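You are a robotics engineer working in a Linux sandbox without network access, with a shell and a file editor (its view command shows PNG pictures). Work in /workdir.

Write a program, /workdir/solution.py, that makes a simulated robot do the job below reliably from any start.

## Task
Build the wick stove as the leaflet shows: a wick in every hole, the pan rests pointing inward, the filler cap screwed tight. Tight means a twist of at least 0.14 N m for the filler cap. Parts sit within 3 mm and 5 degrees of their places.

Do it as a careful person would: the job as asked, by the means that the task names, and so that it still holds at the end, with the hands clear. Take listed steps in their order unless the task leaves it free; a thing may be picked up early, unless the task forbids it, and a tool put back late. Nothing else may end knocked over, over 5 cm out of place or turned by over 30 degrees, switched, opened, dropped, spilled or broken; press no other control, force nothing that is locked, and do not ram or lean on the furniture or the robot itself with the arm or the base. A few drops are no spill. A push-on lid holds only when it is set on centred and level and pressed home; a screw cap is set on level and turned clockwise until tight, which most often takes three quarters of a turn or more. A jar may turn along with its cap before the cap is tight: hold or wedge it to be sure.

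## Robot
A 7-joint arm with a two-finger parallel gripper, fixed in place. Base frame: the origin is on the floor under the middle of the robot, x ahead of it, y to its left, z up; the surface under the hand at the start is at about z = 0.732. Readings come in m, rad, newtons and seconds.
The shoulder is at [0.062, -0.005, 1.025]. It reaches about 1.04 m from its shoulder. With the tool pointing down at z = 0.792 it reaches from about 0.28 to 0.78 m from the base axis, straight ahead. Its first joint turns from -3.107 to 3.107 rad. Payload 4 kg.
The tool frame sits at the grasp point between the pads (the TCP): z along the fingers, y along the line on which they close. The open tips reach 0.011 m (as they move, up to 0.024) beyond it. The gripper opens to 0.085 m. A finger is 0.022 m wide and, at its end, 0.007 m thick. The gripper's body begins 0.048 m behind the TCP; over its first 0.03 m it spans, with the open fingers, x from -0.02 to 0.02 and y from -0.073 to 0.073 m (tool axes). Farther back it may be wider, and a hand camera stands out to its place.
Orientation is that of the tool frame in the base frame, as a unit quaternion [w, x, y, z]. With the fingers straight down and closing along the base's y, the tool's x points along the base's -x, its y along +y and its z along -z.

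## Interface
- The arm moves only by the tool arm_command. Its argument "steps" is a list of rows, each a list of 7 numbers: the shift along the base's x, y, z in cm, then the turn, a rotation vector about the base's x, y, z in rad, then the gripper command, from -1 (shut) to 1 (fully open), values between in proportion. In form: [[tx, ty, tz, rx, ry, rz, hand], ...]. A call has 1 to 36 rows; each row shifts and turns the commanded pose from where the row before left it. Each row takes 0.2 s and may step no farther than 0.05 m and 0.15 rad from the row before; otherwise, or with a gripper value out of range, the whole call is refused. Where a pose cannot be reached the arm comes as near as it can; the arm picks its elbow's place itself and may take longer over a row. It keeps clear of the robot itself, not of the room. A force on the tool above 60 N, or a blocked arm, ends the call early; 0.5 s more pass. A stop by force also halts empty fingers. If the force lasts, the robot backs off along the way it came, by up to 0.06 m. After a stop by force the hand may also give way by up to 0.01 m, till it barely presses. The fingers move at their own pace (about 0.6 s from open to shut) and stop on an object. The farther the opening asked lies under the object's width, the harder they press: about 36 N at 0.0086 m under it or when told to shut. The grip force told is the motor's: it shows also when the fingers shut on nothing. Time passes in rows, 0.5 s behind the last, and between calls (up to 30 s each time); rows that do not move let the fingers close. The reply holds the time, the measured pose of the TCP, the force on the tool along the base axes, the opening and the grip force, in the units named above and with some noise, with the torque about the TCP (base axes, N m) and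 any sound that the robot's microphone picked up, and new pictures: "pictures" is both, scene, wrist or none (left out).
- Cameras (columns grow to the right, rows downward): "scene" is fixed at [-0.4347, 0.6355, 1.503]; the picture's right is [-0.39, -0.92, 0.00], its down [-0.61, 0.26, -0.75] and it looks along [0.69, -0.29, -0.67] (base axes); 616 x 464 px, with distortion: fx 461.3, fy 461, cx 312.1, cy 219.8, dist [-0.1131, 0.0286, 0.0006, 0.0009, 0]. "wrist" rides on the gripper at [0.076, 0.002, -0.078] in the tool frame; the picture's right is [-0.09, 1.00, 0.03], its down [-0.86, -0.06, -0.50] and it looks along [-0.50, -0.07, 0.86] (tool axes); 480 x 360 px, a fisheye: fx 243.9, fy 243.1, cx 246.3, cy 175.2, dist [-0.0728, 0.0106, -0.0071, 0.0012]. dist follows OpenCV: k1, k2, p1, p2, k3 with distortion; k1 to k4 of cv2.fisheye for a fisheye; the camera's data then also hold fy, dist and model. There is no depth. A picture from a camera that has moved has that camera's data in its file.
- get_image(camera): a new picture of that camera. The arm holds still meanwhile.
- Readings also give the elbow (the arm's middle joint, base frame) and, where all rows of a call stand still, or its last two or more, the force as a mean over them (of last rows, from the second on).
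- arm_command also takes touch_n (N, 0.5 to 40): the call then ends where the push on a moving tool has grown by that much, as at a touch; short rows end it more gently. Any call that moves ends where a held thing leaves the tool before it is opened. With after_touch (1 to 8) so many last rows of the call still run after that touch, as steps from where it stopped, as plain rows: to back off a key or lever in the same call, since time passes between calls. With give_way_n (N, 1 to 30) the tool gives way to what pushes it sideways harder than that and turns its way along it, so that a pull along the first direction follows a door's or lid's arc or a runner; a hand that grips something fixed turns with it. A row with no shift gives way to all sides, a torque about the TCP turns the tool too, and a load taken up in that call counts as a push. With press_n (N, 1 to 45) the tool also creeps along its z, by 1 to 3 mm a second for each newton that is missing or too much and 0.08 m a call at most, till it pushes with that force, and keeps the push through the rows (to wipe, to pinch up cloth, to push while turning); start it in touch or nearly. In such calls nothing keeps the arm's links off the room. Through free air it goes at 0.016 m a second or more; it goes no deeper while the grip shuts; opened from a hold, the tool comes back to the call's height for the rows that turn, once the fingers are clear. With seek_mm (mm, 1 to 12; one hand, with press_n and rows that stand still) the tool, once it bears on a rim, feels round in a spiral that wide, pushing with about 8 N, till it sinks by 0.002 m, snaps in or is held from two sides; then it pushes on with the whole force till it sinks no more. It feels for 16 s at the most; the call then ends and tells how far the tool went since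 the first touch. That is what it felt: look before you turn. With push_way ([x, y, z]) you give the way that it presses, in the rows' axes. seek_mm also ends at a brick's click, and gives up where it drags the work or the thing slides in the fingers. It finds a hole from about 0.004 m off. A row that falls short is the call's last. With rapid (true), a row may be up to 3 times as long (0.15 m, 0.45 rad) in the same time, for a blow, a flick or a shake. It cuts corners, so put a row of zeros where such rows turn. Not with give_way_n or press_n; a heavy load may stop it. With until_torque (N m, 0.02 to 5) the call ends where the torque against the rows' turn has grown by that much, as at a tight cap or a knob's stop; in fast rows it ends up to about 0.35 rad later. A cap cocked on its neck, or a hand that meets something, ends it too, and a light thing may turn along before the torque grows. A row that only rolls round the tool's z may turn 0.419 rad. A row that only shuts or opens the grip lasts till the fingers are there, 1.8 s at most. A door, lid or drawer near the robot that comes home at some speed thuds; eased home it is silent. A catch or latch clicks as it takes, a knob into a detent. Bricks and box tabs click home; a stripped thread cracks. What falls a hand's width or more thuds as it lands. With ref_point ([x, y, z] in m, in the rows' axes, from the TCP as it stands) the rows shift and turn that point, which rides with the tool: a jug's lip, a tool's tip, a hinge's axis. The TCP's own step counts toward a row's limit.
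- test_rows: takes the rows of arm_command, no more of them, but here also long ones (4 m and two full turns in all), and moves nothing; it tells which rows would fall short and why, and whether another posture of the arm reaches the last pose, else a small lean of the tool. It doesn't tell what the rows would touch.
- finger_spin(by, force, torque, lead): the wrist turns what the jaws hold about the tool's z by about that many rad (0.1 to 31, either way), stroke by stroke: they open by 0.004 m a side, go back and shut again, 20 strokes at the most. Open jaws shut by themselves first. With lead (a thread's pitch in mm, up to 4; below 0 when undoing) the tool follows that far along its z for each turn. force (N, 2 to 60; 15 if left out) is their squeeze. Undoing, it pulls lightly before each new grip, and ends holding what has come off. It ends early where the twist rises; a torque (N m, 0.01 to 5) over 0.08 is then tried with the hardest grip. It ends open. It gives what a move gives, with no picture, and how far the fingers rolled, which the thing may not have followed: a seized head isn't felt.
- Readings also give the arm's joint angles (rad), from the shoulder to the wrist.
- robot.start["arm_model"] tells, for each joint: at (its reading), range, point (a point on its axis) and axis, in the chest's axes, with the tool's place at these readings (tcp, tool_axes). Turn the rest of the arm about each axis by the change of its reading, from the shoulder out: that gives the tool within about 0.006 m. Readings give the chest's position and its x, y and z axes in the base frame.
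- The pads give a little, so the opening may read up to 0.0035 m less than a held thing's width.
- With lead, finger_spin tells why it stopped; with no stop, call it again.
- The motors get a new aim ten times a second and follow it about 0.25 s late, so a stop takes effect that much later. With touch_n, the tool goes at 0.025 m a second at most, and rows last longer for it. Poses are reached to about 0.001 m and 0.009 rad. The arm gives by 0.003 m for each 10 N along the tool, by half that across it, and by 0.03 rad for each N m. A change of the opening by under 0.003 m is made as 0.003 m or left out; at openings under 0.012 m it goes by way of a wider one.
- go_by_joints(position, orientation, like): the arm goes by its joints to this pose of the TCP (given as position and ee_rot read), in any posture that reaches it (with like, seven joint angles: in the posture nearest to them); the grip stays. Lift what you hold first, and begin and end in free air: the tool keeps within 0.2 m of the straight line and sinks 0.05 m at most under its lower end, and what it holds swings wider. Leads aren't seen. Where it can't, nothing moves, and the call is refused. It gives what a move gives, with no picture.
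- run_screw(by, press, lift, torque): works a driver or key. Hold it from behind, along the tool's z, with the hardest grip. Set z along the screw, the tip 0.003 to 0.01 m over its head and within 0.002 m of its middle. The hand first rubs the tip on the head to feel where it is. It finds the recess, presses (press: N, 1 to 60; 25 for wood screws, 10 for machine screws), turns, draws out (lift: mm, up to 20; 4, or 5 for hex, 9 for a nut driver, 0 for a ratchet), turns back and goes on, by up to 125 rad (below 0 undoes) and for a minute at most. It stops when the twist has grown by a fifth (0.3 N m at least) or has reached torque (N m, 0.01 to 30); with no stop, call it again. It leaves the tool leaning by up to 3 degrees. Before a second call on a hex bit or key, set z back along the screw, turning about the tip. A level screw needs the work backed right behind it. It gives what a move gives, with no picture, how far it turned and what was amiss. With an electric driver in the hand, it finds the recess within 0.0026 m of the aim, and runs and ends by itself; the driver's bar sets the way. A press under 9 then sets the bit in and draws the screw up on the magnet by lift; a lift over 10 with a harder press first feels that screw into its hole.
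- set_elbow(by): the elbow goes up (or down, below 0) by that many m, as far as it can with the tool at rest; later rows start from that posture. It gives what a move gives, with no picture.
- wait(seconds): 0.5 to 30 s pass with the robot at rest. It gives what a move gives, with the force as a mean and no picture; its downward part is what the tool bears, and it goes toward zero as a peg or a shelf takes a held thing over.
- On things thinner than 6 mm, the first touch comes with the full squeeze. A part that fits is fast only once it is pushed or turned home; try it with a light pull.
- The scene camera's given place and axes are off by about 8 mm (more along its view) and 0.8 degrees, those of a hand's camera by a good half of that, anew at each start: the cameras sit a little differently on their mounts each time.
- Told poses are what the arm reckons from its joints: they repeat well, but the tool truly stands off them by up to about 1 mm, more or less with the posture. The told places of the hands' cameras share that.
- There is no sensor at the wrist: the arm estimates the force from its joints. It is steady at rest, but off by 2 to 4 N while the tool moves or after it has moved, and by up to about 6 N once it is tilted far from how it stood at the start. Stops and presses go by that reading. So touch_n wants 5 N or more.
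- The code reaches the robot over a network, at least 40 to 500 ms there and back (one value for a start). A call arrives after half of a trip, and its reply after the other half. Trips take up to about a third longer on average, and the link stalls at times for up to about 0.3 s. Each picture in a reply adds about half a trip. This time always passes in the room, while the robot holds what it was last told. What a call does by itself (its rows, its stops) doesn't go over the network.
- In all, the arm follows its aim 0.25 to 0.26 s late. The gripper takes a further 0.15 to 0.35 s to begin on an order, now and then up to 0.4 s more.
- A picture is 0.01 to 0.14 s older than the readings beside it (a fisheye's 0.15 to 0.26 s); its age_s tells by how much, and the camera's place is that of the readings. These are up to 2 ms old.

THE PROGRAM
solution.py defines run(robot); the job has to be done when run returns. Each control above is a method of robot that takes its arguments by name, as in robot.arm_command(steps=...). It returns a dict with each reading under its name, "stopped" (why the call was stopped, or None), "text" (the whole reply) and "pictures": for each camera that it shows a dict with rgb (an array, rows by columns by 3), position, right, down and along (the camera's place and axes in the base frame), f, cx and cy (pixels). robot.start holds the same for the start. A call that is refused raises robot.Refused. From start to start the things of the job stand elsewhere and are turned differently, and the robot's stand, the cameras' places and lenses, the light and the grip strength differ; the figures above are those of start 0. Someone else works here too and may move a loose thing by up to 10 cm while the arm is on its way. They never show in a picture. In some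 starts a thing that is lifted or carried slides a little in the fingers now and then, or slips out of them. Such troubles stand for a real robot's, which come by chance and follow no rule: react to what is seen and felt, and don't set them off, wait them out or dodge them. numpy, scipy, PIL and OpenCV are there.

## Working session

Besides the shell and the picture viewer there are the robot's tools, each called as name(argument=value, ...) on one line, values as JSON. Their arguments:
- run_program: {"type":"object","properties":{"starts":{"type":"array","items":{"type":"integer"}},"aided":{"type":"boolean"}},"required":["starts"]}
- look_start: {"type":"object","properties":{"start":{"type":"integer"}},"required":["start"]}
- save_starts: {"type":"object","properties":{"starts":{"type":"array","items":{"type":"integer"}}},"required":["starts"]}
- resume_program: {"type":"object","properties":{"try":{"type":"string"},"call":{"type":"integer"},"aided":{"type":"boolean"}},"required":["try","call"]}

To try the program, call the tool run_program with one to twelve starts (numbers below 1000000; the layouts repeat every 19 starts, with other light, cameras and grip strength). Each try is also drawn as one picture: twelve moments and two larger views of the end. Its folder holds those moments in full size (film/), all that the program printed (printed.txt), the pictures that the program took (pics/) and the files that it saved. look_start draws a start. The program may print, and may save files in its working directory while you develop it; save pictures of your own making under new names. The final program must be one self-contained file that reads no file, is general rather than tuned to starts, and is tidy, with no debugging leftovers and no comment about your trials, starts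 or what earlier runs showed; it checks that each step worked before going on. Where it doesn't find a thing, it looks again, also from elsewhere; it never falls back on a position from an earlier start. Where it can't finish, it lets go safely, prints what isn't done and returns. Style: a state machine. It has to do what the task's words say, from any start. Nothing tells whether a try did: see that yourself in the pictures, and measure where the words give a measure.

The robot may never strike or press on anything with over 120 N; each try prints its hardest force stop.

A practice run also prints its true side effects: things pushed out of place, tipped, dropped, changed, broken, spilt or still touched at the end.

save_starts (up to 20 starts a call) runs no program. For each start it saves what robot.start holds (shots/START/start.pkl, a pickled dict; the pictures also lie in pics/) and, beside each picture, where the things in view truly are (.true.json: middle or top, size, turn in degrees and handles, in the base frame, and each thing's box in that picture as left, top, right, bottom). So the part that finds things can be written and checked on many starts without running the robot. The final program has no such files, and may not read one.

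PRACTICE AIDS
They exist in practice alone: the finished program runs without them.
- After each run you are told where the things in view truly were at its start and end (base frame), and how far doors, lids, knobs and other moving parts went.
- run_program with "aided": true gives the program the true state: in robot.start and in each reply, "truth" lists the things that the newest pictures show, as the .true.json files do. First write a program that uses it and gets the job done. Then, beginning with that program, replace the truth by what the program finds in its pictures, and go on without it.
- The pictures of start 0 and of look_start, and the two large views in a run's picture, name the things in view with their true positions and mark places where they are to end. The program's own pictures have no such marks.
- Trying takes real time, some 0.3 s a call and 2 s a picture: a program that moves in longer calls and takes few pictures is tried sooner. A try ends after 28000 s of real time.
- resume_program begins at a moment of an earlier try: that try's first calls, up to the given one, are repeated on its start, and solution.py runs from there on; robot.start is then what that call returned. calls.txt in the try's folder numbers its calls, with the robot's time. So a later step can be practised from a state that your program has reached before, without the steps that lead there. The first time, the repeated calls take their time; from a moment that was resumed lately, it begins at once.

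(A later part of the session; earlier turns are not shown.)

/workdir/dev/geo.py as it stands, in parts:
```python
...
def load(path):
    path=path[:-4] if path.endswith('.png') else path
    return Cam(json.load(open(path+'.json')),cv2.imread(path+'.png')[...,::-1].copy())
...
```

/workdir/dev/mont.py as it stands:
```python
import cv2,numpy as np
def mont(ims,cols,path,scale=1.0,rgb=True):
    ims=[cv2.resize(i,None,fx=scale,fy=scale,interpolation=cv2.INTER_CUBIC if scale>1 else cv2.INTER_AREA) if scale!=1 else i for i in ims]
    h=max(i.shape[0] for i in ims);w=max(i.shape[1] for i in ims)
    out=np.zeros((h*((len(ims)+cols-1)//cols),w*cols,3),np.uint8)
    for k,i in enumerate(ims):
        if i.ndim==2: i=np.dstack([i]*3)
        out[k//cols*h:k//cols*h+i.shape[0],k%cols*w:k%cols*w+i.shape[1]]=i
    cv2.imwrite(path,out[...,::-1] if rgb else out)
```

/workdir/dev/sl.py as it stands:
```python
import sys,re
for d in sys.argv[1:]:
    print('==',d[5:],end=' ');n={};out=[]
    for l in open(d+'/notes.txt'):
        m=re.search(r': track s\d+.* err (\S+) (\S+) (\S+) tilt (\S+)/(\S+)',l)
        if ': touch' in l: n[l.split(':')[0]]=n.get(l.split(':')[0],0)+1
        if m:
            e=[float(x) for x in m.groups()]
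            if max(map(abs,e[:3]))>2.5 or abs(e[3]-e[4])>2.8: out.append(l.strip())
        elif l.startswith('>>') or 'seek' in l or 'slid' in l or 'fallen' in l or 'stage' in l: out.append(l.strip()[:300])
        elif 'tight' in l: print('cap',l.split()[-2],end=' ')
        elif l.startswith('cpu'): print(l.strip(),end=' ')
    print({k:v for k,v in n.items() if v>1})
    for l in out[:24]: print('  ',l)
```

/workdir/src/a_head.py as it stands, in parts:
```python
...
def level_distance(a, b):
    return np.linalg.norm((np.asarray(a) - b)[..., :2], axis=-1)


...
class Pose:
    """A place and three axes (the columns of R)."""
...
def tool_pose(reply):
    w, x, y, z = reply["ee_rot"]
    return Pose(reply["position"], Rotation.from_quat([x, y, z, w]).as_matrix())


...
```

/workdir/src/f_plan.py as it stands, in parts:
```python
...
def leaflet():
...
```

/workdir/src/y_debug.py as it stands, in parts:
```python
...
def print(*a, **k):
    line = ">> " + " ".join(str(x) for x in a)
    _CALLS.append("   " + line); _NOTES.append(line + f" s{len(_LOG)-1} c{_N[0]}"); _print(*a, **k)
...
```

run_program(starts=[22,23,27,29,31,32,33,36,37,38,40,44], aided=true)

```text
start 22: the program ran to its end; ended at 1279 s after 574 calls; force stops 0; side effects: none; picture: runs/012_start22/film.png
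truly, at the start (base frame, m): stove tank middle [0.421, 0.529, 0.773], turned -62.0 degrees; stove wick middle [0.109, 0.576, 0.768], turned 78.0 degrees; stove wick middle [0.135, 0.546, 0.768], turned -3.0 degrees; stove wick middle [0.162, 0.516, 0.768], turned -109.0 degrees; stove wick middle [0.188, 0.486, 0.768], turned 76.0 degrees; stove wick middle [0.142, 0.605, 0.768], turned 118.0 degrees; stove wick middle [0.168, 0.575, 0.768], turned -88.0 degrees; stove wick middle [0.195, 0.545, 0.768], turned -51.0 degrees; stove wick middle [0.221, 0.515, 0.768], turned -149.0 degrees; wide flame sleeve middle [0.607, 0.388, 0.776], turned -89.0 degrees; narrow flame sleeve middle [0.344, 0.759, 0.778], turned -13.0 degrees; wind shield middle [0.109, 0.731, 0.781], turned -34.0 degrees; flame spreader middle [0.274, 0.668, 0.746], turned -167.0 degrees; pan rest middle [0.518, 0.298, 0.81], turned -148.0 degrees; pan rest middle [0.548, 0.251, 0.81], turned -148.0 degrees; pan rest middle [0.577, 0.204, 0.81], turned -148.0 degrees
truly, at the end (base frame, m): stove tank middle [0.422, 0.529, 0.773], turned -63.0 degrees; stove wick middle [0.433, 0.564, 0.804], turned 137.0 degrees; stove wick middle [0.389, 0.512, 0.804], turned 13.0 degrees; stove wick middle [0.388, 0.541, 0.804], turned 100.0 degrees; stove wick middle [0.455, 0.546, 0.804], turned -69.0 degrees; wide flame sleeve middle [0.423, 0.529, 0.836], turned -77.0 degrees; narrow flame sleeve middle [0.422, 0.529, 0.848], turned -27.0 degrees; wind shield middle [0.421, 0.529, 0.833], turned -126.0 degrees; flame spreader middle [0.422, 0.53, 0.898], turned 175.0 degrees; pan rest middle [0.613, 0.506, 0.736], turned 143.0 degrees; pan rest middle [0.361, 0.568, 0.856], turned 148.0 degrees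; pan rest middle [0.419, 0.456, 0.857], turned -93.0 degrees; filler cap middle [0.337, 0.486, 0.795], turned -106.0 degrees; wick block middle [0.165, 0.545, 0.75], turned -49.0 degrees; leaflet middle [0.596, 0.761, 0.866], turned -46.0 degrees
pan rest 2, carry: the part does not line up with its seat
pan rest 2, carry: the part does not line up with its seat
pan rest 2, carry: the part does not line up with its seat
pan rest 2, carry: the part does not line up with its seat

start 23: the program ran to its end; ended at 1015 s after 510 calls; force stops 0; side effects: none; picture: runs/012_start23/film.png
truly, at the start (base frame, m): stove tank middle [0.477, 0.569, 0.768], turned -52.0 degrees; stove wick middle [0.144, 0.647, 0.763], turned -127.0 degrees; stove wick middle [0.16, 0.61, 0.763], turned 118.0 degrees; stove wick middle [0.176, 0.573, 0.763], turned -134.0 degrees; stove wick middle [0.192, 0.537, 0.763], turned -63.0 degrees; stove wick middle [0.185, 0.664, 0.763], turned 163.0 degrees; stove wick middle [0.201, 0.627, 0.763], turned -154.0 degrees; stove wick middle [0.217, 0.591, 0.763], turned 86.0 degrees; stove wick middle [0.233, 0.554, 0.763], turned 147.0 degrees; wide flame sleeve middle [0.087, 0.743, 0.77], turned 175.0 degrees; narrow flame sleeve middle [0.257, 0.782, 0.773], turned 171.0 degrees; wind shield middle [0.614, 0.399, 0.775], turned -66.0 degrees; flame spreader middle [0.299, 0.379, 0.74], turned 52.0 degrees; pan rest middle [0.512, 0.317, 0.805], turned -118.0 degrees; pan rest middle [0.561, 0.292, 0.805], turned -118.0 degrees; pan rest middle [0.61, 0.266, 0.805], turned -118.0 degrees
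truly, at the end (base frame, m): stove tank middle [0.477, 0.569, 0.768], turned -52.0 degrees; stove wick middle [0.506, 0.592, 0.799], turned 96.0 degrees; stove wick middle [0.473, 0.534, 0.799], turned 33.0 degrees; wide flame sleeve middle [0.478, 0.57, 0.83], turned 151.0 degrees; narrow flame sleeve middle [0.477, 0.569, 0.843], turned 149.0 degrees; wind shield middle [0.477, 0.569, 0.827], turned 1.0 degrees; flame spreader middle [0.476, 0.569, 0.892], turned 61.0 degrees; pan rest middle [0.534, 0.614, 0.851], turned 38.0 degrees; pan rest middle [0.409, 0.597, 0.851], turned 158.0 degrees; pan rest middle [0.487, 0.496, 0.851], turned -82.0 degrees; filler cap middle [0.402, 0.511, 0.79], turned -42.0 degrees; wick block middle [0.188, 0.6, 0.745], turned -66.0 degrees; leaflet middle [0.649, 0.788, 0.861], turned -40.0 degrees
flame spreader, pick: the part is not in the fingers

start 27: the program ran to its end; ended at 903 s after 540 calls; force stops 0; side effects: none; picture: runs/012_start27/film.png
truly, at the start (base frame, m): stove tank middle [0.482, 0.46, 0.77], turned -27.0 degrees; stove wick middle [0.131, 0.539, 0.765], turned -89.0 degrees; stove wick middle [0.169, 0.527, 0.765], turned 59.0 degrees; stove wick middle [0.207, 0.515, 0.765], turned -39.0 degrees; stove wick middle [0.245, 0.503, 0.765], turned -36.0 degrees; stove wick middle [0.145, 0.581, 0.765], turned 71.0 degrees; stove wick middle [0.183, 0.569, 0.765], turned -83.0 degrees; stove wick middle [0.221, 0.557, 0.765], turned 171.0 degrees; stove wick middle [0.259, 0.545, 0.765], turned -29.0 degrees; wide flame sleeve middle [0.353, 0.646, 0.772], turned 107.0 degrees; narrow flame sleeve middle [0.259, 0.726, 0.775], turned -157.0 degrees; wind shield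 middle [0.756, 0.325, 0.777], turned 31.0 degrees; flame spreader middle [0.388, 0.306, 0.742], turned 17.0 degrees; pan rest middle [0.546, 0.206, 0.807], turned -119.0 degrees; pan rest middle [0.594, 0.179, 0.807], turned -119.0 degrees; pan rest middle [0.642, 0.152, 0.807], turned -119.0 degrees
truly, at the end (base frame, m): stove tank middle [0.483, 0.461, 0.77], turned -27.0 degrees; stove wick middle [0.467, 0.428, 0.801], turned 14.0 degrees; stove wick middle [0.449, 0.45, 0.801], turned 89.0 degrees; stove wick middle [0.5, 0.494, 0.801], turned 79.0 degrees; wide flame sleeve middle [0.484, 0.461, 0.832], turned 124.0 degrees; narrow flame sleeve middle [0.483, 0.462, 0.845], turned 176.0 degrees; wind shield middle [0.483, 0.462, 0.829], turned 20.0 degrees; flame spreader middle [0.483, 0.461, 0.894], turned 35.0 degrees; pan rest middle [0.409, 0.457, 0.853], turned -177.0 degrees; pan rest middle [0.516, 0.525, 0.853], turned 63.0 degrees; pan rest middle [0.524, 0.399, 0.853], turned -57.0 degrees; filler cap middle [0.44, 0.376, 0.792], turned 61.0 degrees; wick block middle [0.195, 0.542, 0.747], turned -18.0 degrees; leaflet middle [0.604, 0.712, 0.862], turned -39.0 degrees

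start 29: the program ran to its end; ended at 897 s after 496 calls; force stops 0; side effects: none; picture: runs/012_start29/film.png
truly, at the start (base frame, m): stove tank middle [0.391, 0.393, 0.772], turned -31.0 degrees; stove wick middle [0.005, 0.47, 0.767], turned 103.0 degrees; stove wick middle [0.04, 0.45, 0.767], turned -156.0 degrees; stove wick middle [0.075, 0.43, 0.767], turned 158.0 degrees; stove wick middle [0.11, 0.41, 0.767], turned 105.0 degrees; stove wick middle [0.027, 0.508, 0.767], turned 131.0 degrees; stove wick middle [0.062, 0.488, 0.767], turned 178.0 degrees; stove wick middle [0.097, 0.468, 0.767], turned 81.0 degrees; stove wick middle [0.132, 0.449, 0.767], turned -44.0 degrees; wide flame sleeve middle [0.474, 0.118, 0.774], turned 146.0 degrees; narrow flame sleeve middle [0.138, 0.629, 0.777], turned -62.0 degrees; wind shield middle [0.22, 0.544, 0.779], turned -15.0 degrees; flame spreader middle [0.199, 0.332, 0.744], turned 159.0 degrees; pan rest middle [0.67, 0.234, 0.809], turned 117.0 degrees; pan rest middle [0.621, 0.21, 0.809], turned 117.0 degrees; pan rest middle [0.572, 0.185, 0.809], turned 117.0 degrees
truly, at the end (base frame, m): stove tank middle [0.391, 0.394, 0.772], turned -31.0 degrees; stove wick middle [0.399, 0.359, 0.803], turned 51.0 degrees; stove wick middle [0.372, 0.362, 0.803], turned 59.0 degrees; stove wick middle [0.356, 0.385, 0.803], turned 146.0 degrees; stove wick middle [0.409, 0.424, 0.803], turned 48.0 degrees; wide flame sleeve middle [0.392, 0.393, 0.834], turned 175.0 degrees; narrow flame sleeve middle [0.39, 0.394, 0.847], turned -123.0 degrees; wind shield middle [0.39, 0.395, 0.831], turned -31.0 degrees; flame spreader middle [0.391, 0.394, 0.896], turned 127.0 degrees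; pan rest middle [0.428, 0.456, 0.855], turned 59.0 degrees; pan rest middle [0.317, 0.395, 0.855], turned 179.0 degrees; pan rest middle [0.426, 0.329, 0.855], turned -60.0 degrees; filler cap middle [0.342, 0.312, 0.794], turned 158.0 degrees; wick block middle [0.068, 0.459, 0.749], turned -29.0 degrees; leaflet middle [0.508, 0.7, 0.865], turned -47.0 degrees

start 31: the program ran to its end; ended at 1084 s after 517 calls; force stops 0; side effects: none; picture: runs/012_start31/film.png
truly, at the start (base frame, m): stove tank middle [0.446, 0.323, 0.766], turned -46.0 degrees; stove wick middle [0.211, 0.512, 0.761], turned 152.0 degrees; stove wick middle [0.235, 0.48, 0.761], turned 169.0 degrees; stove wick middle [0.259, 0.448, 0.761], turned -146.0 degrees; stove wick middle [0.283, 0.416, 0.761], turned 25.0 degrees; stove wick middle [0.246, 0.538, 0.761], turned -131.0 degrees; stove wick middle [0.27, 0.507, 0.761], turned 59.0 degrees; stove wick middle [0.294, 0.475, 0.761], turned 160.0 degrees; stove wick middle [0.318, 0.443, 0.761], turned -139.0 degrees; wide flame sleeve middle [0.359, 0.571, 0.769], turned -64.0 degrees; narrow flame sleeve middle [0.13, 0.436, 0.771], turned -172.0 degrees; wind shield middle [0.638, 0.123, 0.774], turned -1.0 degrees; flame spreader middle [0.265, 0.317, 0.739], turned 140.0 degrees; pan rest middle [0.523, 0.015, 0.803], turned -124.0 degrees; pan rest middle [0.569, -0.016, 0.803], turned -124.0 degrees; pan rest middle [0.614, -0.046, 0.803], turned -124.0 degrees
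truly, at the end (base frame, m): stove tank middle [0.446, 0.323, 0.766], turned -46.0 degrees; stove wick middle [0.419, 0.298, 0.797], turned -22.0 degrees; stove wick middle [0.411, 0.324, 0.797], turned -117.0 degrees; stove wick middle [0.422, 0.349, 0.797], turned -3.0 degrees; stove wick middle [0.472, 0.347, 0.797], turned 127.0 degrees; wide flame sleeve middle [0.446, 0.324, 0.829], turned -96.0 degrees; narrow flame sleeve middle [0.447, 0.323, 0.841], turned 156.0 degrees; wind shield middle [0.447, 0.323, 0.826], turned 13.0 degrees; flame spreader middle [0.446, 0.323, 0.891], turned 139.0 degrees; pan rest middle [0.463, 0.251, 0.85], turned -76.0 degrees; pan rest middle [0.375, 0.344, 0.85], turned 164.0 degrees; pan rest middle [0.499, 0.372, 0.849], turned 44.0 degrees; filler cap middle [0.262, 0.203, 0.734], turned 49.0 degrees; wick block middle [0.264, 0.477, 0.743], turned -53.0 degrees
filler cap, choose: no such part is to be seen
filler cap, choose: no such part is to be seen
wind shield, pick: the fingers met something on the way down

start 32: the program ran to its end; ended at 911 s after 443 calls; force stops 0; side effects: none; picture: runs/012_start32/film.png
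truly, at the start (base frame, m): stove tank middle [0.356, 0.429, 0.771], turned -28.0 degrees; stove wick middle [0.053, 0.541, 0.766], turned 155.0 degrees; stove wick middle [0.075, 0.508, 0.766], turned -132.0 degrees; stove wick middle [0.097, 0.474, 0.766], turned -41.0 degrees; stove wick middle [0.118, 0.441, 0.766], turned -31.0 degrees; stove wick middle [0.09, 0.565, 0.766], turned -172.0 degrees; stove wick middle [0.112, 0.532, 0.766], turned -113.0 degrees; stove wick middle [0.134, 0.498, 0.766], turned -162.0 degrees; stove wick middle [0.155, 0.464, 0.766], turned 91.0 degrees; wide flame sleeve middle [0.322, 0.667, 0.774], turned -148.0 degrees; narrow flame sleeve middle [0.113, 0.693, 0.776], turned -173.0 degrees; wind shield middle [0.415, 0.181, 0.779], turned -99.0 degrees; flame spreader middle [0.195, 0.554, 0.744], turned 27.0 degrees; pan rest middle [0.608, 0.211, 0.808], turned 40.0 degrees; pan rest middle [0.572, 0.253, 0.808], turned 40.0 degrees; pan rest middle [0.537, 0.295, 0.808], turned 40.0 degrees
truly, at the end (base frame, m): stove tank middle [0.356, 0.429, 0.771], turned -28.0 degrees; stove wick middle [0.323, 0.447, 0.802], turned 125.0 degrees; stove wick middle [0.345, 0.464, 0.802], turned 142.0 degrees; stove wick middle [0.366, 0.395, 0.802], turned -12.0 degrees; wide flame sleeve middle [0.355, 0.43, 0.834], turned 153.0 degrees; narrow flame sleeve middle [0.356, 0.429, 0.846], turned 159.0 degrees; wind shield middle [0.356, 0.43, 0.831], turned -68.0 degrees; flame spreader middle [0.356, 0.429, 0.896], turned 44.0 degrees; pan rest middle [0.284, 0.427, 0.854], turned -178.0 degrees; pan rest middle [0.39, 0.495, 0.855], turned 62.0 degrees; pan rest middle [0.394, 0.368, 0.854], turned -58.0 degrees; filler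 cap middle [0.311, 0.346, 0.793], turned 12.0 degrees; wick block middle [0.104, 0.503, 0.748], turned -57.0 degrees

start 33: the program ran to its end; ended at 1022 s after 508 calls; force stops 0; side effects: none; picture: runs/012_start33/film.png
truly, at the start (base frame, m): stove tank middle [0.317, 0.481, 0.768], turned -57.0 degrees; stove wick middle [-0.063, 0.546, 0.763], turned 49.0 degrees; stove wick middle [-0.029, 0.526, 0.763], turned 178.0 degrees; stove wick middle [0.006, 0.505, 0.763], turned 54.0 degrees; stove wick middle [0.04, 0.484, 0.763], turned -51.0 degrees; stove wick middle [-0.04, 0.584, 0.763], turned -3.0 degrees; stove wick middle [-0.006, 0.563, 0.763], turned -153.0 degrees; stove wick middle [0.028, 0.543, 0.763], turned -57.0 degrees; stove wick middle [0.063, 0.522, 0.763], turned -66.0 degrees; wide flame sleeve middle [0.105, 0.624, 0.77], turned 118.0 degrees; narrow flame sleeve middle [0.2, 0.774, 0.773], turned -162.0 degrees; wind shield middle [0.377, 0.214, 0.775], turned -138.0 degrees; flame spreader middle [0.135, 0.395, 0.74], turned -61.0 degrees; pan rest middle [0.595, 0.273, 0.805], turned 21.0 degrees; pan rest middle [0.575, 0.324, 0.805], turned 21.0 degrees; pan rest middle [0.555, 0.375, 0.805], turned 21.0 degrees
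truly, at the end (base frame, m): stove tank middle [0.318, 0.481, 0.768], turned -57.0 degrees; stove wick middle [0.325, 0.517, 0.799], turned 81.0 degrees; stove wick middle [0.311, 0.446, 0.799], turned 89.0 degrees; wide flame sleeve middle [0.319, 0.481, 0.83], turned 90.0 degrees; narrow flame sleeve middle [0.318, 0.481, 0.843], turned -173.0 degrees; wind shield middle [0.318, 0.482, 0.827], turned -119.0 degrees; flame spreader middle [0.318, 0.481, 0.892], turned -72.0 degrees; pan rest middle [0.251, 0.514, 0.851], turned 153.0 degrees; pan rest middle [0.38, 0.522, 0.851], turned 33.0 degrees; pan rest middle [0.322, 0.409, 0.851], turned -87.0 degrees; filler cap middle [0.239, 0.429, 0.79], turned -4.0 degrees; wick block middle [0.0, 0.533, 0.745], turned -31.0 degrees; leaflet middle [0.567, 0.673, 0.86], turned -41.0 degrees
wide sleeve, pick: the part is not in the fingers

start 36: the program ran to its end; ended at 1032 s after 533 calls; force stops 0; side effects: none; picture: runs/012_start36/film.png
truly, at the start (base frame, m): stove tank middle [0.47, 0.5, 0.766], turned -44.0 degrees; stove wick middle [0.151, 0.602, 0.761], turned -70.0 degrees; stove wick middle [0.183, 0.579, 0.761], turned 167.0 degrees; stove wick middle [0.216, 0.557, 0.761], turned -69.0 degrees; stove wick middle [0.249, 0.534, 0.761], turned -13.0 degrees; stove wick middle [0.176, 0.638, 0.761], turned -62.0 degrees; stove wick middle [0.208, 0.616, 0.761], turned 163.0 degrees; stove wick middle [0.241, 0.593, 0.761], turned 105.0 degrees; stove wick middle [0.274, 0.57, 0.761], turned 63.0 degrees; wide flame sleeve middle [0.418, 0.702, 0.768], turned 146.0 degrees; narrow flame sleeve middle [0.285, 0.814, 0.771], turned 47.0 degrees; wind shield middle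 [0.751, 0.343, 0.773], turned 139.0 degrees; flame spreader middle [0.318, 0.435, 0.738], turned -46.0 degrees; pan rest middle [0.566, 0.258, 0.803], turned -116.0 degrees; pan rest middle [0.615, 0.233, 0.803], turned -116.0 degrees; pan rest middle [0.664, 0.209, 0.803], turned -116.0 degrees
truly, at the end (base frame, m): stove tank middle [0.471, 0.5, 0.766], turned -44.0 degrees; stove wick middle [0.183, 0.579, 0.761], turned 167.0 degrees; stove wick middle [0.445, 0.474, 0.797], turned -72.0 degrees; stove wick middle [0.496, 0.527, 0.797], turned 45.0 degrees; wide flame sleeve middle [0.472, 0.5, 0.828], turned 130.0 degrees; narrow flame sleeve middle [0.471, 0.5, 0.841], turned 18.0 degrees; wind shield middle [0.47, 0.5, 0.825], turned 124.0 degrees; flame spreader middle [0.47, 0.501, 0.89], turned 179.0 degrees; pan rest middle [0.398, 0.517, 0.849], turned 166.0 degrees; pan rest middle [0.521, 0.552, 0.849], turned 46.0 degrees; pan rest middle [0.49, 0.431, 0.849], turned -74.0 degrees; filler cap middle [0.404, 0.433, 0.788], turned -14.0 degrees; wick block middle [0.212, 0.586, 0.743], turned -35.0 degrees; leaflet middle [0.639, 0.724, 0.858], turned -46.0 degrees
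wick 8, choose: no such part is to be seen
wick 8, locate: the part is not where it was

start 37: the program ran to its end; ended at 946 s after 539 calls; force stops 0; side effects: none; picture: runs/012_start37/film.png
truly, at the start (base frame, m): stove tank middle [0.421, 0.434, 0.763], turned -155.0 degrees; stove wick middle [0.145, 0.543, 0.758], turned -91.0 degrees; stove wick middle [0.164, 0.507, 0.758], turned -135.0 degrees; stove wick middle [0.182, 0.472, 0.758], turned 25.0 degrees; stove wick middle [0.201, 0.437, 0.758], turned -69.0 degrees; stove wick middle [0.184, 0.563, 0.758], turned 109.0 degrees; stove wick middle [0.203, 0.528, 0.758], turned -50.0 degrees; stove wick middle [0.221, 0.492, 0.758], turned -34.0 degrees; stove wick middle [0.24, 0.457, 0.758], turned 154.0 degrees; wide flame sleeve middle [0.255, 0.748, 0.766], turned 14.0 degrees; narrow flame sleeve middle [0.356, 0.622, 0.768], turned -41.0 degrees; wind shield middle [0.607, 0.212, 0.771], turned -155.0 degrees; flame spreader middle [0.2, 0.323, 0.736], turned 24.0 degrees; pan rest middle [0.38, 0.182, 0.8], turned -128.0 degrees; pan rest middle [0.423, 0.148, 0.8], turned -127.0 degrees; pan rest middle [0.467, 0.114, 0.8], turned -128.0 degrees
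truly, at the end (base frame, m): stove tank middle [0.421, 0.434, 0.763], turned -155.0 degrees; stove wick middle [0.454, 0.449, 0.794], turned -96.0 degrees; stove wick middle [0.387, 0.446, 0.794], turned 5.0 degrees; stove wick middle [0.455, 0.422, 0.794], turned -99.0 degrees; stove wick middle [0.388, 0.419, 0.794], turned 119.0 degrees; wide flame sleeve middle [0.42, 0.434, 0.826], turned -21.0 degrees; narrow flame sleeve middle [0.421, 0.434, 0.838], turned -46.0 degrees; wind shield middle [0.422, 0.433, 0.823], turned -129.0 degrees; flame spreader middle [0.421, 0.434, 0.888], turned 19.0 degrees; pan rest middle [0.451, 0.368, 0.846], turned -64.0 degrees; pan rest middle [0.348, 0.44, 0.847], turned 175.0 degrees; pan rest middle [0.463, 0.495, 0.847], turned 55.0 degrees; filler cap middle [0.381, 0.52, 0.786], turned 67.0 degrees; leaflet middle [0.639, 0.59, 0.856], turned -54.0 degrees; wick block middle [0.193, 0.499, 0.74], turned -62.0 degrees
filler cap, survey: the arm was stopped: stopped in row 4: the arm was blocked (arm near the robot's body); the commanded pose is now the measured one

start 38: the program ran to its end; ended at 981 s after 527 calls; force stops 0; side effects: none; picture: runs/012_start38/film.png
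truly, at the start (base frame, m): stove tank middle [0.403, 0.424, 0.772], turned 34.0 degrees; stove wick middle [0.112, 0.547, 0.767], turned 123.0 degrees; stove wick middle [0.136, 0.515, 0.767], turned -160.0 degrees; stove wick middle [0.16, 0.483, 0.767], turned -74.0 degrees; stove wick middle [0.184, 0.451, 0.767], turned 55.0 degrees; stove wick middle [0.147, 0.574, 0.767], turned 4.0 degrees; stove wick middle [0.171, 0.541, 0.767], turned 49.0 degrees; stove wick middle [0.195, 0.509, 0.767], turned 85.0 degrees; stove wick middle [0.219, 0.477, 0.767], turned -166.0 degrees; wide flame sleeve middle [0.702, 0.289, 0.775], turned -83.0 degrees; narrow flame sleeve middle [-0.032, 0.568, 0.777], turned 83.0 degrees; wind shield middle [0.251, 0.662, 0.78], turned 131.0 degrees; flame spreader middle [0.318, 0.2, 0.745], turned -34.0 degrees; pan rest middle [0.527, 0.282, 0.809], turned -176.0 degrees; pan rest middle [0.53, 0.227, 0.809], turned -176.0 degrees; pan rest middle [0.534, 0.172, 0.809], turned -176.0 degrees
truly, at the end (base frame, m): stove tank middle [0.404, 0.424, 0.772], turned 35.0 degrees; stove wick middle [0.369, 0.43, 0.803], turned 96.0 degrees; stove wick middle [0.426, 0.394, 0.803], turned 88.0 degrees; stove wick middle [0.398, 0.389, 0.803], turned -82.0 degrees; stove wick middle [0.384, 0.454, 0.803], turned 2.0 degrees; wide flame sleeve middle [0.404, 0.425, 0.835], turned -93.0 degrees; narrow flame sleeve middle [0.405, 0.424, 0.847], turned 27.0 degrees; wind shield middle [0.405, 0.423, 0.832], turned 118.0 degrees; flame spreader middle [0.405, 0.424, 0.897], turned -14.0 degrees; pan rest middle [0.476, 0.43, 0.855], turned 5.0 degrees; pan rest middle [0.374, 0.358, 0.855], turned -114.0 degrees; pan rest middle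 [0.362, 0.484, 0.856], turned 125.0 degrees; filler cap middle [0.459, 0.346, 0.795], turned 144.0 degrees; slotted block middle [0.507, 0.224, 0.748], turned -86.0 degrees; wick block middle [0.166, 0.512, 0.749], turned -53.0 degrees

start 40: the program ran to its end; ended at 1050 s after 533 calls; force stops 0; side effects: none; picture: runs/012_start40/film.png
truly, at the start (base frame, m): stove tank middle [0.507, 0.511, 0.77], turned -42.0 degrees; stove wick middle [0.135, 0.649, 0.765], turned -63.0 degrees; stove wick middle [0.165, 0.622, 0.765], turned -33.0 degrees; stove wick middle [0.194, 0.595, 0.765], turned -74.0 degrees; stove wick middle [0.224, 0.568, 0.765], turned 57.0 degrees; stove wick middle [0.165, 0.681, 0.765], turned -89.0 degrees; stove wick middle [0.194, 0.655, 0.765], turned -113.0 degrees; stove wick middle [0.224, 0.628, 0.765], turned -104.0 degrees; stove wick middle [0.254, 0.601, 0.765], turned 133.0 degrees; wide flame sleeve middle [0.313, 0.695, 0.773], turned 153.0 degrees; narrow flame sleeve middle [0.425, 0.725, 0.775], turned 64.0 degrees; wind shield middle [0.708, 0.373, 0.778], turned 34.0 degrees; flame spreader middle [0.373, 0.344, 0.743], turned 54.0 degrees; pan rest middle [0.553, 0.26, 0.807], turned -129.0 degrees; pan rest middle [0.596, 0.225, 0.807], turned -129.0 degrees; pan rest middle [0.639, 0.19, 0.807], turned -129.0 degrees
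truly, at the end (base frame, m): stove tank middle [0.508, 0.512, 0.77], turned -42.0 degrees; stove wick middle [0.507, 0.547, 0.801], turned -104.0 degrees; stove wick middle [0.484, 0.485, 0.801], turned 2.0 degrees; stove wick middle [0.472, 0.51, 0.801], turned -101.0 degrees; stove wick middle [0.533, 0.538, 0.801], turned -161.0 degrees; wide flame sleeve middle [0.509, 0.511, 0.833], turned -174.0 degrees; narrow flame sleeve middle [0.509, 0.512, 0.845], turned 51.0 degrees; wind shield middle [0.508, 0.511, 0.83], turned 7.0 degrees; flame spreader middle [0.508, 0.511, 0.895], turned 57.0 degrees; pan rest middle [0.437, 0.526, 0.854], turned 168.0 degrees; pan rest middle [0.557, 0.565, 0.853], turned 48.0 degrees; pan rest middle [0.531, 0.442, 0.853], turned -72.0 degrees; filler cap middle [0.445, 0.441, 0.792], turned -179.0 degrees; wick block middle [0.194, 0.625, 0.747], turned -42.0 degrees; leaflet middle [0.742, 0.688, 0.863], turned -45.0 degrees

start 44: the program ran to its end; ended at 854 s after 494 calls; force stops 0; side effects: none; picture: runs/012_start44/film.png
truly, at the start (base frame, m): stove tank middle [0.376, 0.546, 0.77], turned -42.0 degrees; stove wick middle [0.003, 0.621, 0.765], turned 112.0 degrees; stove wick middle [0.029, 0.591, 0.765], turned 105.0 degrees; stove wick middle [0.054, 0.56, 0.765], turned 75.0 degrees; stove wick middle [0.08, 0.529, 0.765], turned -35.0 degrees; stove wick middle [0.037, 0.649, 0.765], turned 62.0 degrees; stove wick middle [0.063, 0.619, 0.765], turned -55.0 degrees; stove wick middle [0.088, 0.588, 0.765], turned -57.0 degrees; stove wick middle [0.114, 0.557, 0.765], turned -38.0 degrees; wide flame sleeve middle [0.291, 0.777, 0.773], turned 17.0 degrees; narrow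 flame sleeve middle [0.056, 0.775, 0.775], turned 27.0 degrees; wind shield middle [0.483, 0.238, 0.778], turned -174.0 degrees; flame spreader middle [0.212, 0.62, 0.743], turned 26.0 degrees; pan rest middle [0.642, 0.416, 0.807], turned -180.0 degrees; pan rest middle [0.642, 0.361, 0.807], turned -180.0 degrees; pan rest middle [0.642, 0.306, 0.807], turned -180.0 degrees
truly, at the end (base frame, m): stove tank middle [0.378, 0.546, 0.77], turned -43.0 degrees; stove wick middle [0.351, 0.571, 0.801], turned 69.0 degrees; stove wick middle [0.403, 0.573, 0.801], turned 123.0 degrees; stove wick middle [0.354, 0.52, 0.801], turned -79.0 degrees; stove wick middle [0.341, 0.545, 0.801], turned 64.0 degrees; wide flame sleeve middle [0.379, 0.546, 0.833], turned -8.0 degrees; narrow flame sleeve middle [0.378, 0.547, 0.845], turned -2.0 degrees; wind shield middle [0.378, 0.547, 0.83], turned -158.0 degrees; flame spreader middle [0.378, 0.547, 0.895], turned -32.0 degrees; pan rest middle [0.306, 0.563, 0.854], turned 167.0 degrees; pan rest middle [0.642, 0.361, 0.807], turned -180.0 degrees; pan rest middle [0.399, 0.477, 0.853], turned -73.0 degrees; filler cap middle [0.313, 0.477, 0.793], turned 111.0 degrees; wick block middle [0.058, 0.589, 0.747], turned -51.0 degrees
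pan rest 2, locate: the hand cannot get at the part
pan rest 2, locate: the hand cannot get at the part
```

```bash
cd /workdir && python3 dev/sl.py runs/012_*
```

```text
== 012_start22 cap 18.29 cpu 65 {}
   flame spreader: track s75 c346 0.38 0.47 7.42 13.70 err 0.6 0.9 6.5 tilt 0.3/0
   flame spreader: slid s75 c346  err 0.2 0.2 -1.0 tilt 0.4/0
   >> pan rest 2, carry: the part does not line up with its seat s100 c447
   pan rest 2: track s102 c451 0.55 0.59 6.42 4.90 err -4.3 -1.7 6.3 tilt 0.2/4 yaw -0.3
   pan rest 2: track s104 c457 0.55 0.57 7.46 4.90 err -4.0 -2.3 6.0 tilt 0.3/4 yaw -0.3
   pan rest 2: track s106 c463 0.59 0.59 1.77 4.90 err -4.0 -1.5 6.3 tilt 0.3/4 yaw 0.1
   pan rest 2: track s108 c469 0.56 0.57 7.38 4.90 err -3.7 -1.7 6.2 tilt 0.3/4 yaw -0.2
   >> pan rest 2, carry: the part does not line up with its seat s109 c474
   pan rest 2: track s111 c478 0.57 0.58 7.69 4.90 err -4.3 -1.3 6.3 tilt 0.3/3 yaw -0.6
   pan rest 2: track s113 c484 0.59 0.59 6.72 4.90 err -4.0 -2.3 5.9 tilt 0.1/4 yaw 0.2
   pan rest 2: track s115 c490 0.54 0.57 7.36 4.90 err -3.7 -1.9 6.2 tilt 0.3/4 yaw -0.2
   pan rest 2: track s117 c496 0.56 0.61 7.41 4.90 err -3.5 -1.8 6.8 tilt 0.2/4 yaw 0.2
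   >> pan rest 2, carry: the part does not line up with its seat s118 c501
   pan rest 2: track s120 c505 0.49 0.56 11.59 4.90 err -6.1 -3.0 10.8 tilt 0.3/6 yaw 0.3
   pan rest 2: track s122 c511 0.49 0.58 11.76 4.90 err -6.6 -3.0 11.4 tilt 0.1/6 yaw -0.5
   pan rest 2: track s124 c517 0.50 0.59 10.52 4.90 err -6.6 -3.3 10.6 tilt 0.1/6 yaw -0.5
   pan rest 2: track s126 c523 0.43 0.55 13.98 4.90 err -7.2 -3.4 13.6 tilt 0.3/6 yaw -0.5
   >> pan rest 2, carry: the part does not line up with its seat s127 c528
   pan rest 3: track s139 c559 0.58 0.68 13.91 4.90 err 0.6 -0.2 14.7 tilt 1.9/3 yaw -0.5
   pan rest 3: track s140 c561 0.62 0.68 15.39 4.90 err -0.7 0.6 15.9 tilt 0.1/1 yaw 0.2
== 012_start23 cap 18.29 cpu 44 {'pan rest 1': 2, 'pan rest 3': 5}
   >> flame spreader, pick: the part is not in the fingers s73 c340
== 012_start27 cap 18.27 cpu 42 {'pan rest 2': 13, 'pan rest 3': 5}
   pan rest 2: track s92 c433 0.30 0.41 19.70 4.80 err -0.5 -1.7 4.6 tilt 0.5/2 yaw 0.1
== 012_start29 cap 18.88 cpu 44 {'pan rest 1': 6, 'pan rest 2': 2}
== 012_start31 cpu 67 {'pan rest 2': 2, 'pan rest 3': 11}
   >> filler cap, choose: no such part is to be seen s15 c34
   >> filler cap, choose: no such part is to be seen s24 c53
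   >> wind shield, pick: the fingers met something on the way down s89 c346
== 012_start32 cap 18.29 cpu 43 {}
== 012_start33 cap 18.27 cpu 52 {'pan rest 1': 4}
   >> wide sleeve, pick: the part is not in the fingers s63 c299
== 012_start36 cap 18.27 cpu 54 {'pan rest 1': 15, 'pan rest 2': 4, 'pan rest 3': 3}
   >> wick 8, choose: no such part is to be seen s57 c235
   >> wick 8, locate: the part is not where it was s67 c256
   wide sleeve: track s78 c285 0.59 0.59 -1.02 4.00 err 0.1 -0.8 -3.0 tilt 0.3/2
   wide sleeve: track s79 c287 0.54 0.54 -0.39 4.00 err -0.0 -1.4 -2.6 tilt 0.3/1
   pan rest 1: seek s100 c448 -0.51
== 012_start37 cap 18.27 cpu 44 {'pan rest 2': 15, 'pan rest 3': 4}
   >> filler cap, survey: the arm was stopped: stopped in row 4: the arm was blocked (arm near the robot's body); the commanded pose is now the measured one s14 c33
   pan rest 2: seek s100 c492 0.30
== 012_start38 cap 18.56 cpu 44 {'pan rest 2': 2, 'pan rest 3': 3}
   wide sleeve: track s65 c351 0.43 0.55 6.09 3.20 err 0.3 -0.1 5.8 tilt 0.6/1
   wide sleeve: slid s65 c351  err 1.2 0.7 -0.3 tilt 0.6/1
== 012_start40 cap 18.29 cpu 40 {'pan rest 1': 4, 'pan rest 2': 15}
   pan rest 2: track s93 c439 0.33 0.52 22.00 4.70 err -2.0 -1.1 5.0 tilt 0.3/2 yaw 0.3
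   pan rest 2: seek s93 c499 4.23
== 012_start44 cap 18.27 cpu 49 {'pan rest 3': 5}
   >> pan rest 2, locate: the hand cannot get at the part s88 c415
   >> pan rest 2, locate: the hand cannot get at the part s97 c435
```

```bash
cd /workdir && cat > dev/t22.py <<'E'
from util import *
import re
for d in sys.argv[1:]:
    lines=open(d+'/trace.txt').read().split('\n')
    log=sum((pickle.load(open(f,'rb'))[1] for f in sorted(glob.glob(d+'/log*.pkl'))),[])
    for st in leaflet()[13:]:
        plan=[l for l in lines if f'# {st.name}: plan' in l]
        idx=[i for i,l in enumerate(lines) if f'# {st.name}: touch' in l]
        if not idx: continue
        r=log[int(re.search(r' s(\d+)',lines[idx[0]]).group(1))];held=Pose(*r['held']);tool=tool_pose(r)
        seat=Pose(*r['things'][0][1])@st.seat
        P=[np.array(eval(re.search(r'\[.*?\]',next(l for l in lines[i::-1] if l[0].isdigit())).group(0))) for i in idx]
        off=[(seat.R.T@(p-P[0]))[:2]*1000 for p in P]
        print(d[-2:],st.name[-1],plan[-1].split()[-2:],'arm',held.R[:2,0].round(1),'r%.2f'%level_distance(seat.p,np.array([.06,0,0])),len(idx),'h0',lines[idx[0]].split()[-1],'last',off[-1].round(1))
E
python3 dev/t22.py runs/012_*
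```

```text
22 1 ['0.00', '0.01'] arm [ 1. -0.] r0.56 1 h0 0.02 last [0. 0.]
22 3 ['0.00', '0.01'] arm [ 1. -0.] r0.65 1 h0 15.48 last [0. 0.]
23 1 ['0.00', '0.01'] arm [ 1. -0.] r0.64 2 h0 25.29 last [-0.5 -0.2]
23 2 ['-25.00', '0.01'] arm [-0.9  0. ] r0.80 1 h0 -0.11 last [0. 0.]
23 3 ['-10.00', '0.06'] arm [-0.  1.] r0.69 5 h0 25.89 last [-1.1 -0.2]
27 1 ['0.00', '0.01'] arm [ 1. -0.] r0.61 1 h0 -0.47 last [0. 0.]
27 2 ['-15.00', '0.01'] arm [-1.  0.] r0.72 13 h0 30.85 last [0.9 0.6]
27 3 ['0.00', '0.01'] arm [ 1. -0.] r0.56 5 h0 26.59 last [-0.7 -1. ]
29 1 ['0.00', '0.01'] arm [ 1. -0.] r0.49 6 h0 26.06 last [-0.8  0.1]
29 2 ['0.00', '0.01'] arm [-1.  0.] r0.61 2 h0 25.48 last [-0.  1.]
29 3 ['0.00', '0.01'] arm [ 1. -0.] r0.46 1 h0 0.31 last [0. 0.]
31 1 ['0.00', '0.01'] arm [ 1. -0.] r0.47 1 h0 -0.21 last [0. 0.]
31 2 ['0.00', '0.01'] arm [-1.  0.] r0.60 2 h0 26.12 last [ 0.1 -0.4]
31 3 ['0.00', '0.01'] arm [ 1. -0.] r0.46 11 h0 25.75 last [-1.6  0.2]
32 1 ['0.00', '0.01'] arm [-1.  0.] r0.49 1 h0 0.61 last [0. 0.]
32 2 ['0.00', '0.01'] arm [-1.  0.] r0.61 1 h0 0.74 last [0. 0.]
32 3 ['0.00', '0.01'] arm [-1.  0.] r0.47 1 h0 0.87 last [0. 0.]
33 1 ['0.00', '0.01'] arm [-1.  0.] r0.47 4 h0 26.15 last [0.9 0.6]
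33 2 ['0.00', '0.01'] arm [-1.  0.] r0.63 1 h0 0.32 last [0. 0.]
33 3 ['0.00', '0.01'] arm [-1.  0.] r0.55 1 h0 -0.06 last [0. 0.]
36 1 ['0.00', '0.01'] arm [ 1. -0.] r0.60 15 h0 25.78 last [ 0.  -2.1]
36 2 ['-15.00', '0.01'] arm [-1.  0.] r0.74 4 h0 25.94 last [0.1 0.4]
36 3 ['0.00', '0.01'] arm [ 1. -0.] r0.61 3 h0 26.23 last [0.6 0.4]
37 1 ['0.00', '0.01'] arm [ 1. -0.] r0.52 1 h0 0.15 last [0. 0.]
37 2 ['0.00', '0.01'] arm [ 1. -0.] r0.53 15 h0 26.79 last [-0.3  3.6]
37 3 ['0.00', '0.01'] arm [-1.  0.] r0.66 4 h0 26.14 last [ 1.1 -0.9]
38 1 ['0.00', '0.01'] arm [ 1. -0.] r0.62 1 h0 -1.22 last [0. 0.]
38 2 ['0.00', '0.01'] arm [ 1. -0.] r0.58 2 h0 24.80 last [0.8 0.6]
38 3 ['0.00', '0.01'] arm [ 1. -0.] r0.46 3 h0 25.25 last [-0.4 -0.2]
40 1 ['0.00', '0.01'] arm [ 1. -0.] r0.64 4 h0 25.76 last [1.1 1.6]
40 2 ['-20.00', '0.01'] arm [-0.9  0. ] r0.77 15 h0 30.81 last [-1.1 -3.1]
40 3 ['0.00', '0.01'] arm [ 1. -0.] r0.64 1 h0 0.06 last [0. 0.]
44 1 ['0.00', '0.01'] arm [ 1. -0.] r0.57 1 h0 -0.06 last [0. 0.]
44 3 ['-10.00', '0.01'] arm [ 1. -0.] r0.61 5 h0 25.66 last [-0.1 -1. ]
```

```bash
cd /workdir && sed -n '/^1[6-9] /p;/^2[0-9] /p;/^3[0-9] /p' runs/012_start37/trace.txt | cut -c1-200 | grep -v shoot; python3 - <<'E'
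import sys;sys.path.insert(0,'dev')
from util import *
for d in ['012_start37','012_start38']:
    log=pickle.load(open(f'runs/{d}/log.pkl','rb'))[1]
    for i,r in enumerate(log[:25 if '37' in d else 16]): print(i,r['tag'][:9],r['joint angles'],r['elbow'])
s=pickle.load(open('shots/0/start.pkl','rb'));print(s['arm_model']['range'])
E
grep -A14 "pan rest 2: plan" runs/012_start22/notes.txt
```

```text
17 t28.0 send/rest/grip/survey [0.4149, 0.4941, 0.9313] F[1.12, -0.34, -0.09] T[0.04, 0.16, 0.06] gap 0.0851 j7 -2.051 
18 t31.7 send/follow/go/survey [0.6451, -0.0141, 1.0244] F[1.0, -0.5, -0.1] T[0.07, 0.12, -0.08] gap 0.0851 j7 -1.22 
20 t34.1 send/follow/go/survey [0.6293, 0.1371, 1.0242] F[0.8, -2.1, 1.2] T[0.26, 0.06, 0.06] gap 0.0851 j7 -1.229 
22 t36.5 send/follow/go/survey [0.574, 0.2788, 1.0236] F[0.9, -2.2, -0.1] T[0.29, 0.01, -0.01] gap 0.0851 j7 -1.244 
24 t38.9 send/follow/go/survey [0.4861, 0.4005, 1.0242] F[0.7, -1.2, 0.5] T[0.16, 0.04, -0.02] gap 0.0851 j7 -1.246 
26 t41.4 send/follow/go/survey [0.3665, 0.4954, 1.0237] F[0.4, -1.0, 1.6] T[0.08, 0.12, -0.11] gap 0.0851 j7 -1.274 
28 t43.8 send/follow/go/survey [0.2289, 0.5567, 1.0246] F[1.9, 0.0, 0.0] T[-0.17, 0.3, -0.11] gap 0.0851 j7 -1.288 
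30 t46.2 send/follow/go/survey [0.079, 0.5798, 1.0246] F[0.8, -1.6, 0.2] T[0.21, 0.16, 0.06] gap 0.0851 j7 -1.292 
32 t50.3 send/follow/go/survey [-0.0339, 0.5714, 1.0234] F[-0.9, -1.1, 0.0] T[0.08, -0.07, 0.1] gap 0.0851 j7 -1.623 stops so far: 1 stopped in row 4: the arm was blocked (arm near the robot's body); 
34 t52.5 send/line/recover [-0.0294, 0.572, 1.0729] F[2.6, -0.1, -0.7] T[-0.11, 0.37, -0.05] gap 0.0851 j7 -1.602 stops so far: 1
35 t53.9 send/rest/grip/survey [-0.0295, 0.5719, 1.0735] F[2.54, 0.18, 0.0] T[-0.15, 0.36, -0.07] gap 0.0851 j7 -1.602 stops so far: 1
36 t59.8 send/follow/go/survey [0.6455, -0.0132, 1.0247] F[1.5, 0.1, 0.4] T[-0.02, 0.29, -0.1] gap 0.0851 j7 -1.482 stops so far: 1
38 t62.2 send/follow/go/survey [0.6291, 0.1374, 1.0237] F[1.4, -0.6, -0.1] T[0.06, 0.2, -0.07] gap 0.0851 j7 -1.508 stops so far: 1
0 calibrate [0.826, 0.723, -0.077, 0.885, 0.056, 1.536, 2.623] [0.2522, 0.2009, 1.3409]
1 calibrate [0.89, 0.698, 0.052, 1.218, -0.04, 1.227, 2.147] [0.235, 0.2069, 1.3469]
2 calibrate [0.506, 0.667, 0.059, 1.447, -0.522, 1.122, 1.904] [0.291, 0.122, 1.355]
3 calibrate [1.227, 0.581, 0.45, 1.487, -0.272, 1.129, 0.688] [0.1441, 0.2181, 1.3748]
4 calibrate [0.946, 1.061, 0.524, 0.501, -0.487, 1.969, -0.082] [0.281, 0.2961, 1.228]
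5 calibrate [1.361, 0.641, 0.826, 1.527, -0.494, 1.199, -0.611] [0.12, 0.2482, 1.3591]
6 calibrate [1.777, 0.538, 1.087, 1.881, -0.684, 0.686, -1.232] [0.0228, 0.217, 1.3831]
7 calibrate [1.361, 0.962, 1.072, 1.04, -0.806, 1.52, -2.051] [0.1412, 0.3389, 1.2611]
8 survey [0.459, 0.857, 1.121, 0.932, -0.625, 1.653, -1.222] [0.3531, 0.134, 1.296]
9 survey [0.716, 0.843, 1.091, 0.944, -0.602, 1.632, -1.229] [0.3059, 0.2021, 1.3]
10 survey [0.97, 0.834, 1.059, 0.946, -0.572, 1.621, -1.244] [0.2451, 0.2551, 1.3029]
11 survey [1.213, 0.826, 1.021, 0.939, -0.552, 1.621, -1.248] [0.1768, 0.29, 1.3061]
12 survey [1.461, 0.808, 0.956, 0.944, -0.497, 1.604, -1.272] [0.102, 0.305, 1.3118]
13 survey [1.724, 0.798, 0.942, 0.955, -0.48, 1.59, -1.288] [0.021, 0.3019, 1.3151]
14 survey [1.97, 0.775, 0.892, 0.974, -0.45, 1.569, -1.29] [-0.049, 0.277, 1.3221]
15 recover [1.819, 0.686, 0.047, 0.948, 0.11, 1.515, -1.623] [-0.0, 0.26, 1.3501]
16 survey [0.23, 0.724, 0.44, 0.911, -0.147, 1.548, -1.484] [0.335, 0.058, 1.3381]
17 survey [0.468, 0.714, 0.377, 0.925, -0.105, 1.529, -1.508] [0.3101, 0.12, 1.3411]
18 survey [0.702, 0.707, 0.312, 0.929, -0.061, 1.524, -1.529] [0.2729, 0.173, 1.3439]
19 survey [0.934, 0.705, 0.248, 0.925, -0.019, 1.527, -1.553] [0.227, 0.217, 1.344]
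20 survey [1.168, 0.696, 0.183, 0.935, 0.026, 1.517, -1.576] [0.1711, 0.2469, 1.347]
21 survey [1.398, 0.693, 0.115, 0.937, 0.066, 1.517, -1.597] [0.1121, 0.2639, 1.348]
22 survey [1.628, 0.689, 0.047, 0.941, 0.106, 1.52, -1.621] [0.0502, 0.2679, 1.349]
23 survey [1.862, 0.684, -0.021, 0.951, 0.154, 1.515, -1.646] [-0.0111, 0.256, 1.3508]
24 locate [0.588, 0.541, -0.271, 2.108, 0.279, 0.522, 0.503] [0.242, 0.115, 1.3862]
0 calibrate [0.836, 0.661, -0.141, 1.002, 0.091, 1.485, 2.599] [0.237, 0.187, 1.357]
1 calibrate [0.86, 0.651, -0.009, 1.307, 0.002, 1.18, 2.168] [0.2309, 0.1898, 1.3591]
2 calibrate [0.459, 0.658, 0.007, 1.471, -0.487, 1.127, 1.943] [0.2928, 0.1088, 1.358]
3 calibrate [1.194, 0.529, 0.38, 1.564, -0.215, 1.087, 0.698] [0.1438, 0.1972, 1.387]
4 calibrate [0.977, 1.016, 0.511, 0.614, -0.435, 1.923, -0.017] [0.266, 0.294, 1.244]
5 calibrate [1.363, 0.583, 0.792, 1.606, -0.449, 1.141, -0.571] [0.116, 0.2291, 1.3731]
6 calibrate [1.731, 0.44, 0.988, 1.948, -0.588, 0.621, -1.246] [0.0391, 0.1829, 1.4029]
7 calibrate [1.379, 0.895, 0.991, 1.14, -0.719, 1.447, -2.016] [0.1311, 0.3242, 1.284]
8 survey [0.457, 0.817, 1.042, 0.941, -0.548, 1.625, -1.25] [0.342, 0.1291, 1.309]
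9 survey [0.695, 0.81, 0.993, 0.922, -0.524, 1.635, -1.264] [0.3018, 0.1909, 1.3111]
10 survey [0.944, 0.801, 0.956, 0.925, -0.494, 1.625, -1.276] [0.246, 0.243, 1.314]
11 survey [1.21, 0.782, 0.927, 0.948, -0.464, 1.6, -1.29] [0.1741, 0.278, 1.3198]
12 survey [1.463, 0.768, 0.892, 0.956, -0.438, 1.59, -1.295] [0.0992, 0.2929, 1.324]
13 survey [1.71, 0.759, 0.845, 0.953, -0.405, 1.587, -1.323] [0.027, 0.2909, 1.3269]
14 survey [1.958, 0.744, 0.794, 0.958, -0.37, 1.574, -1.335] [-0.0419, 0.27, 1.3308]
15 survey [1.822, 0.682, -0.161, 0.937, 0.241, 1.546, -1.703] [-0.001, 0.258, 1.352]
[[-3.05433, 3.05433], [-2.19911, 2.19911], [-3.05433, 3.05433], [0.03491, 2.53073], [-3.05433, 3.05433], [-2.04204, 2.04204], [-3.05433, 3.05433]]
pan rest 2: plan s89 c413 2.23 15.00 0.01
pan rest 2: locate s91 c417 0.67 79.46 0.98 err 1.4 -0.2 0.2 tilt 1.4/2 yaw 0.4
pan rest 2: track s92 c422 0.54 0.54 0.40 4.90 err 0.3 0.8 0.5 tilt 1.8/3 yaw 0.1
pan rest 2: track s93 c424 0.60 0.60 -0.35 4.90 err -1.1 -0.7 0.0 tilt 0.1/0 yaw -0.2
pan rest 2: tank s94 c427 0.55 129.67 err -0.7 0.7 0.9 tilt 0.0/0 yaw 0.5
pan rest 2: track s95 c430 0.58 0.58 0.04 4.90 err -0.5 -0.1 0.7 tilt 0.2/1 yaw -0.6
pan rest 2: tank s96 c433 0.53 129.55 err -0.8 0.4 0.9 tilt 0.0/0 yaw 0.6
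pan rest 2: track s97 c436 0.60 0.60 0.06 4.90 err -0.4 -0.6 -0.2 tilt 0.4/0 yaw -0.5
pan rest 2: tank s98 c439 0.53 129.71 err -0.5 0.8 0.9 tilt 0.0/0 yaw 0.1
pan rest 2: track s99 c442 0.61 0.61 -0.34 4.90 err -0.7 -0.2 0.1 tilt 0.3/1 yaw 0.1
pan rest 2: tank s100 c445 0.54 129.61 err -0.8 0.3 0.9 tilt 0.0/0 yaw 0.5
>> pan rest 2, carry: the part does not line up with its seat s100 c447
pan rest 2: track s102 c451 0.55 0.59 6.42 4.90 err -4.3 -1.7 6.3 tilt 0.2/4 yaw -0.3
pan rest 2: tank s103 c454 0.53 130.77 err -0.4 0.5 0.9 tilt 0.0/0 yaw 0.4
pan rest 2: track s104 c457 0.55 0.57 7.46 4.90 err -4.0 -2.3 6.0 tilt 0.3/4 yaw -0.3
```

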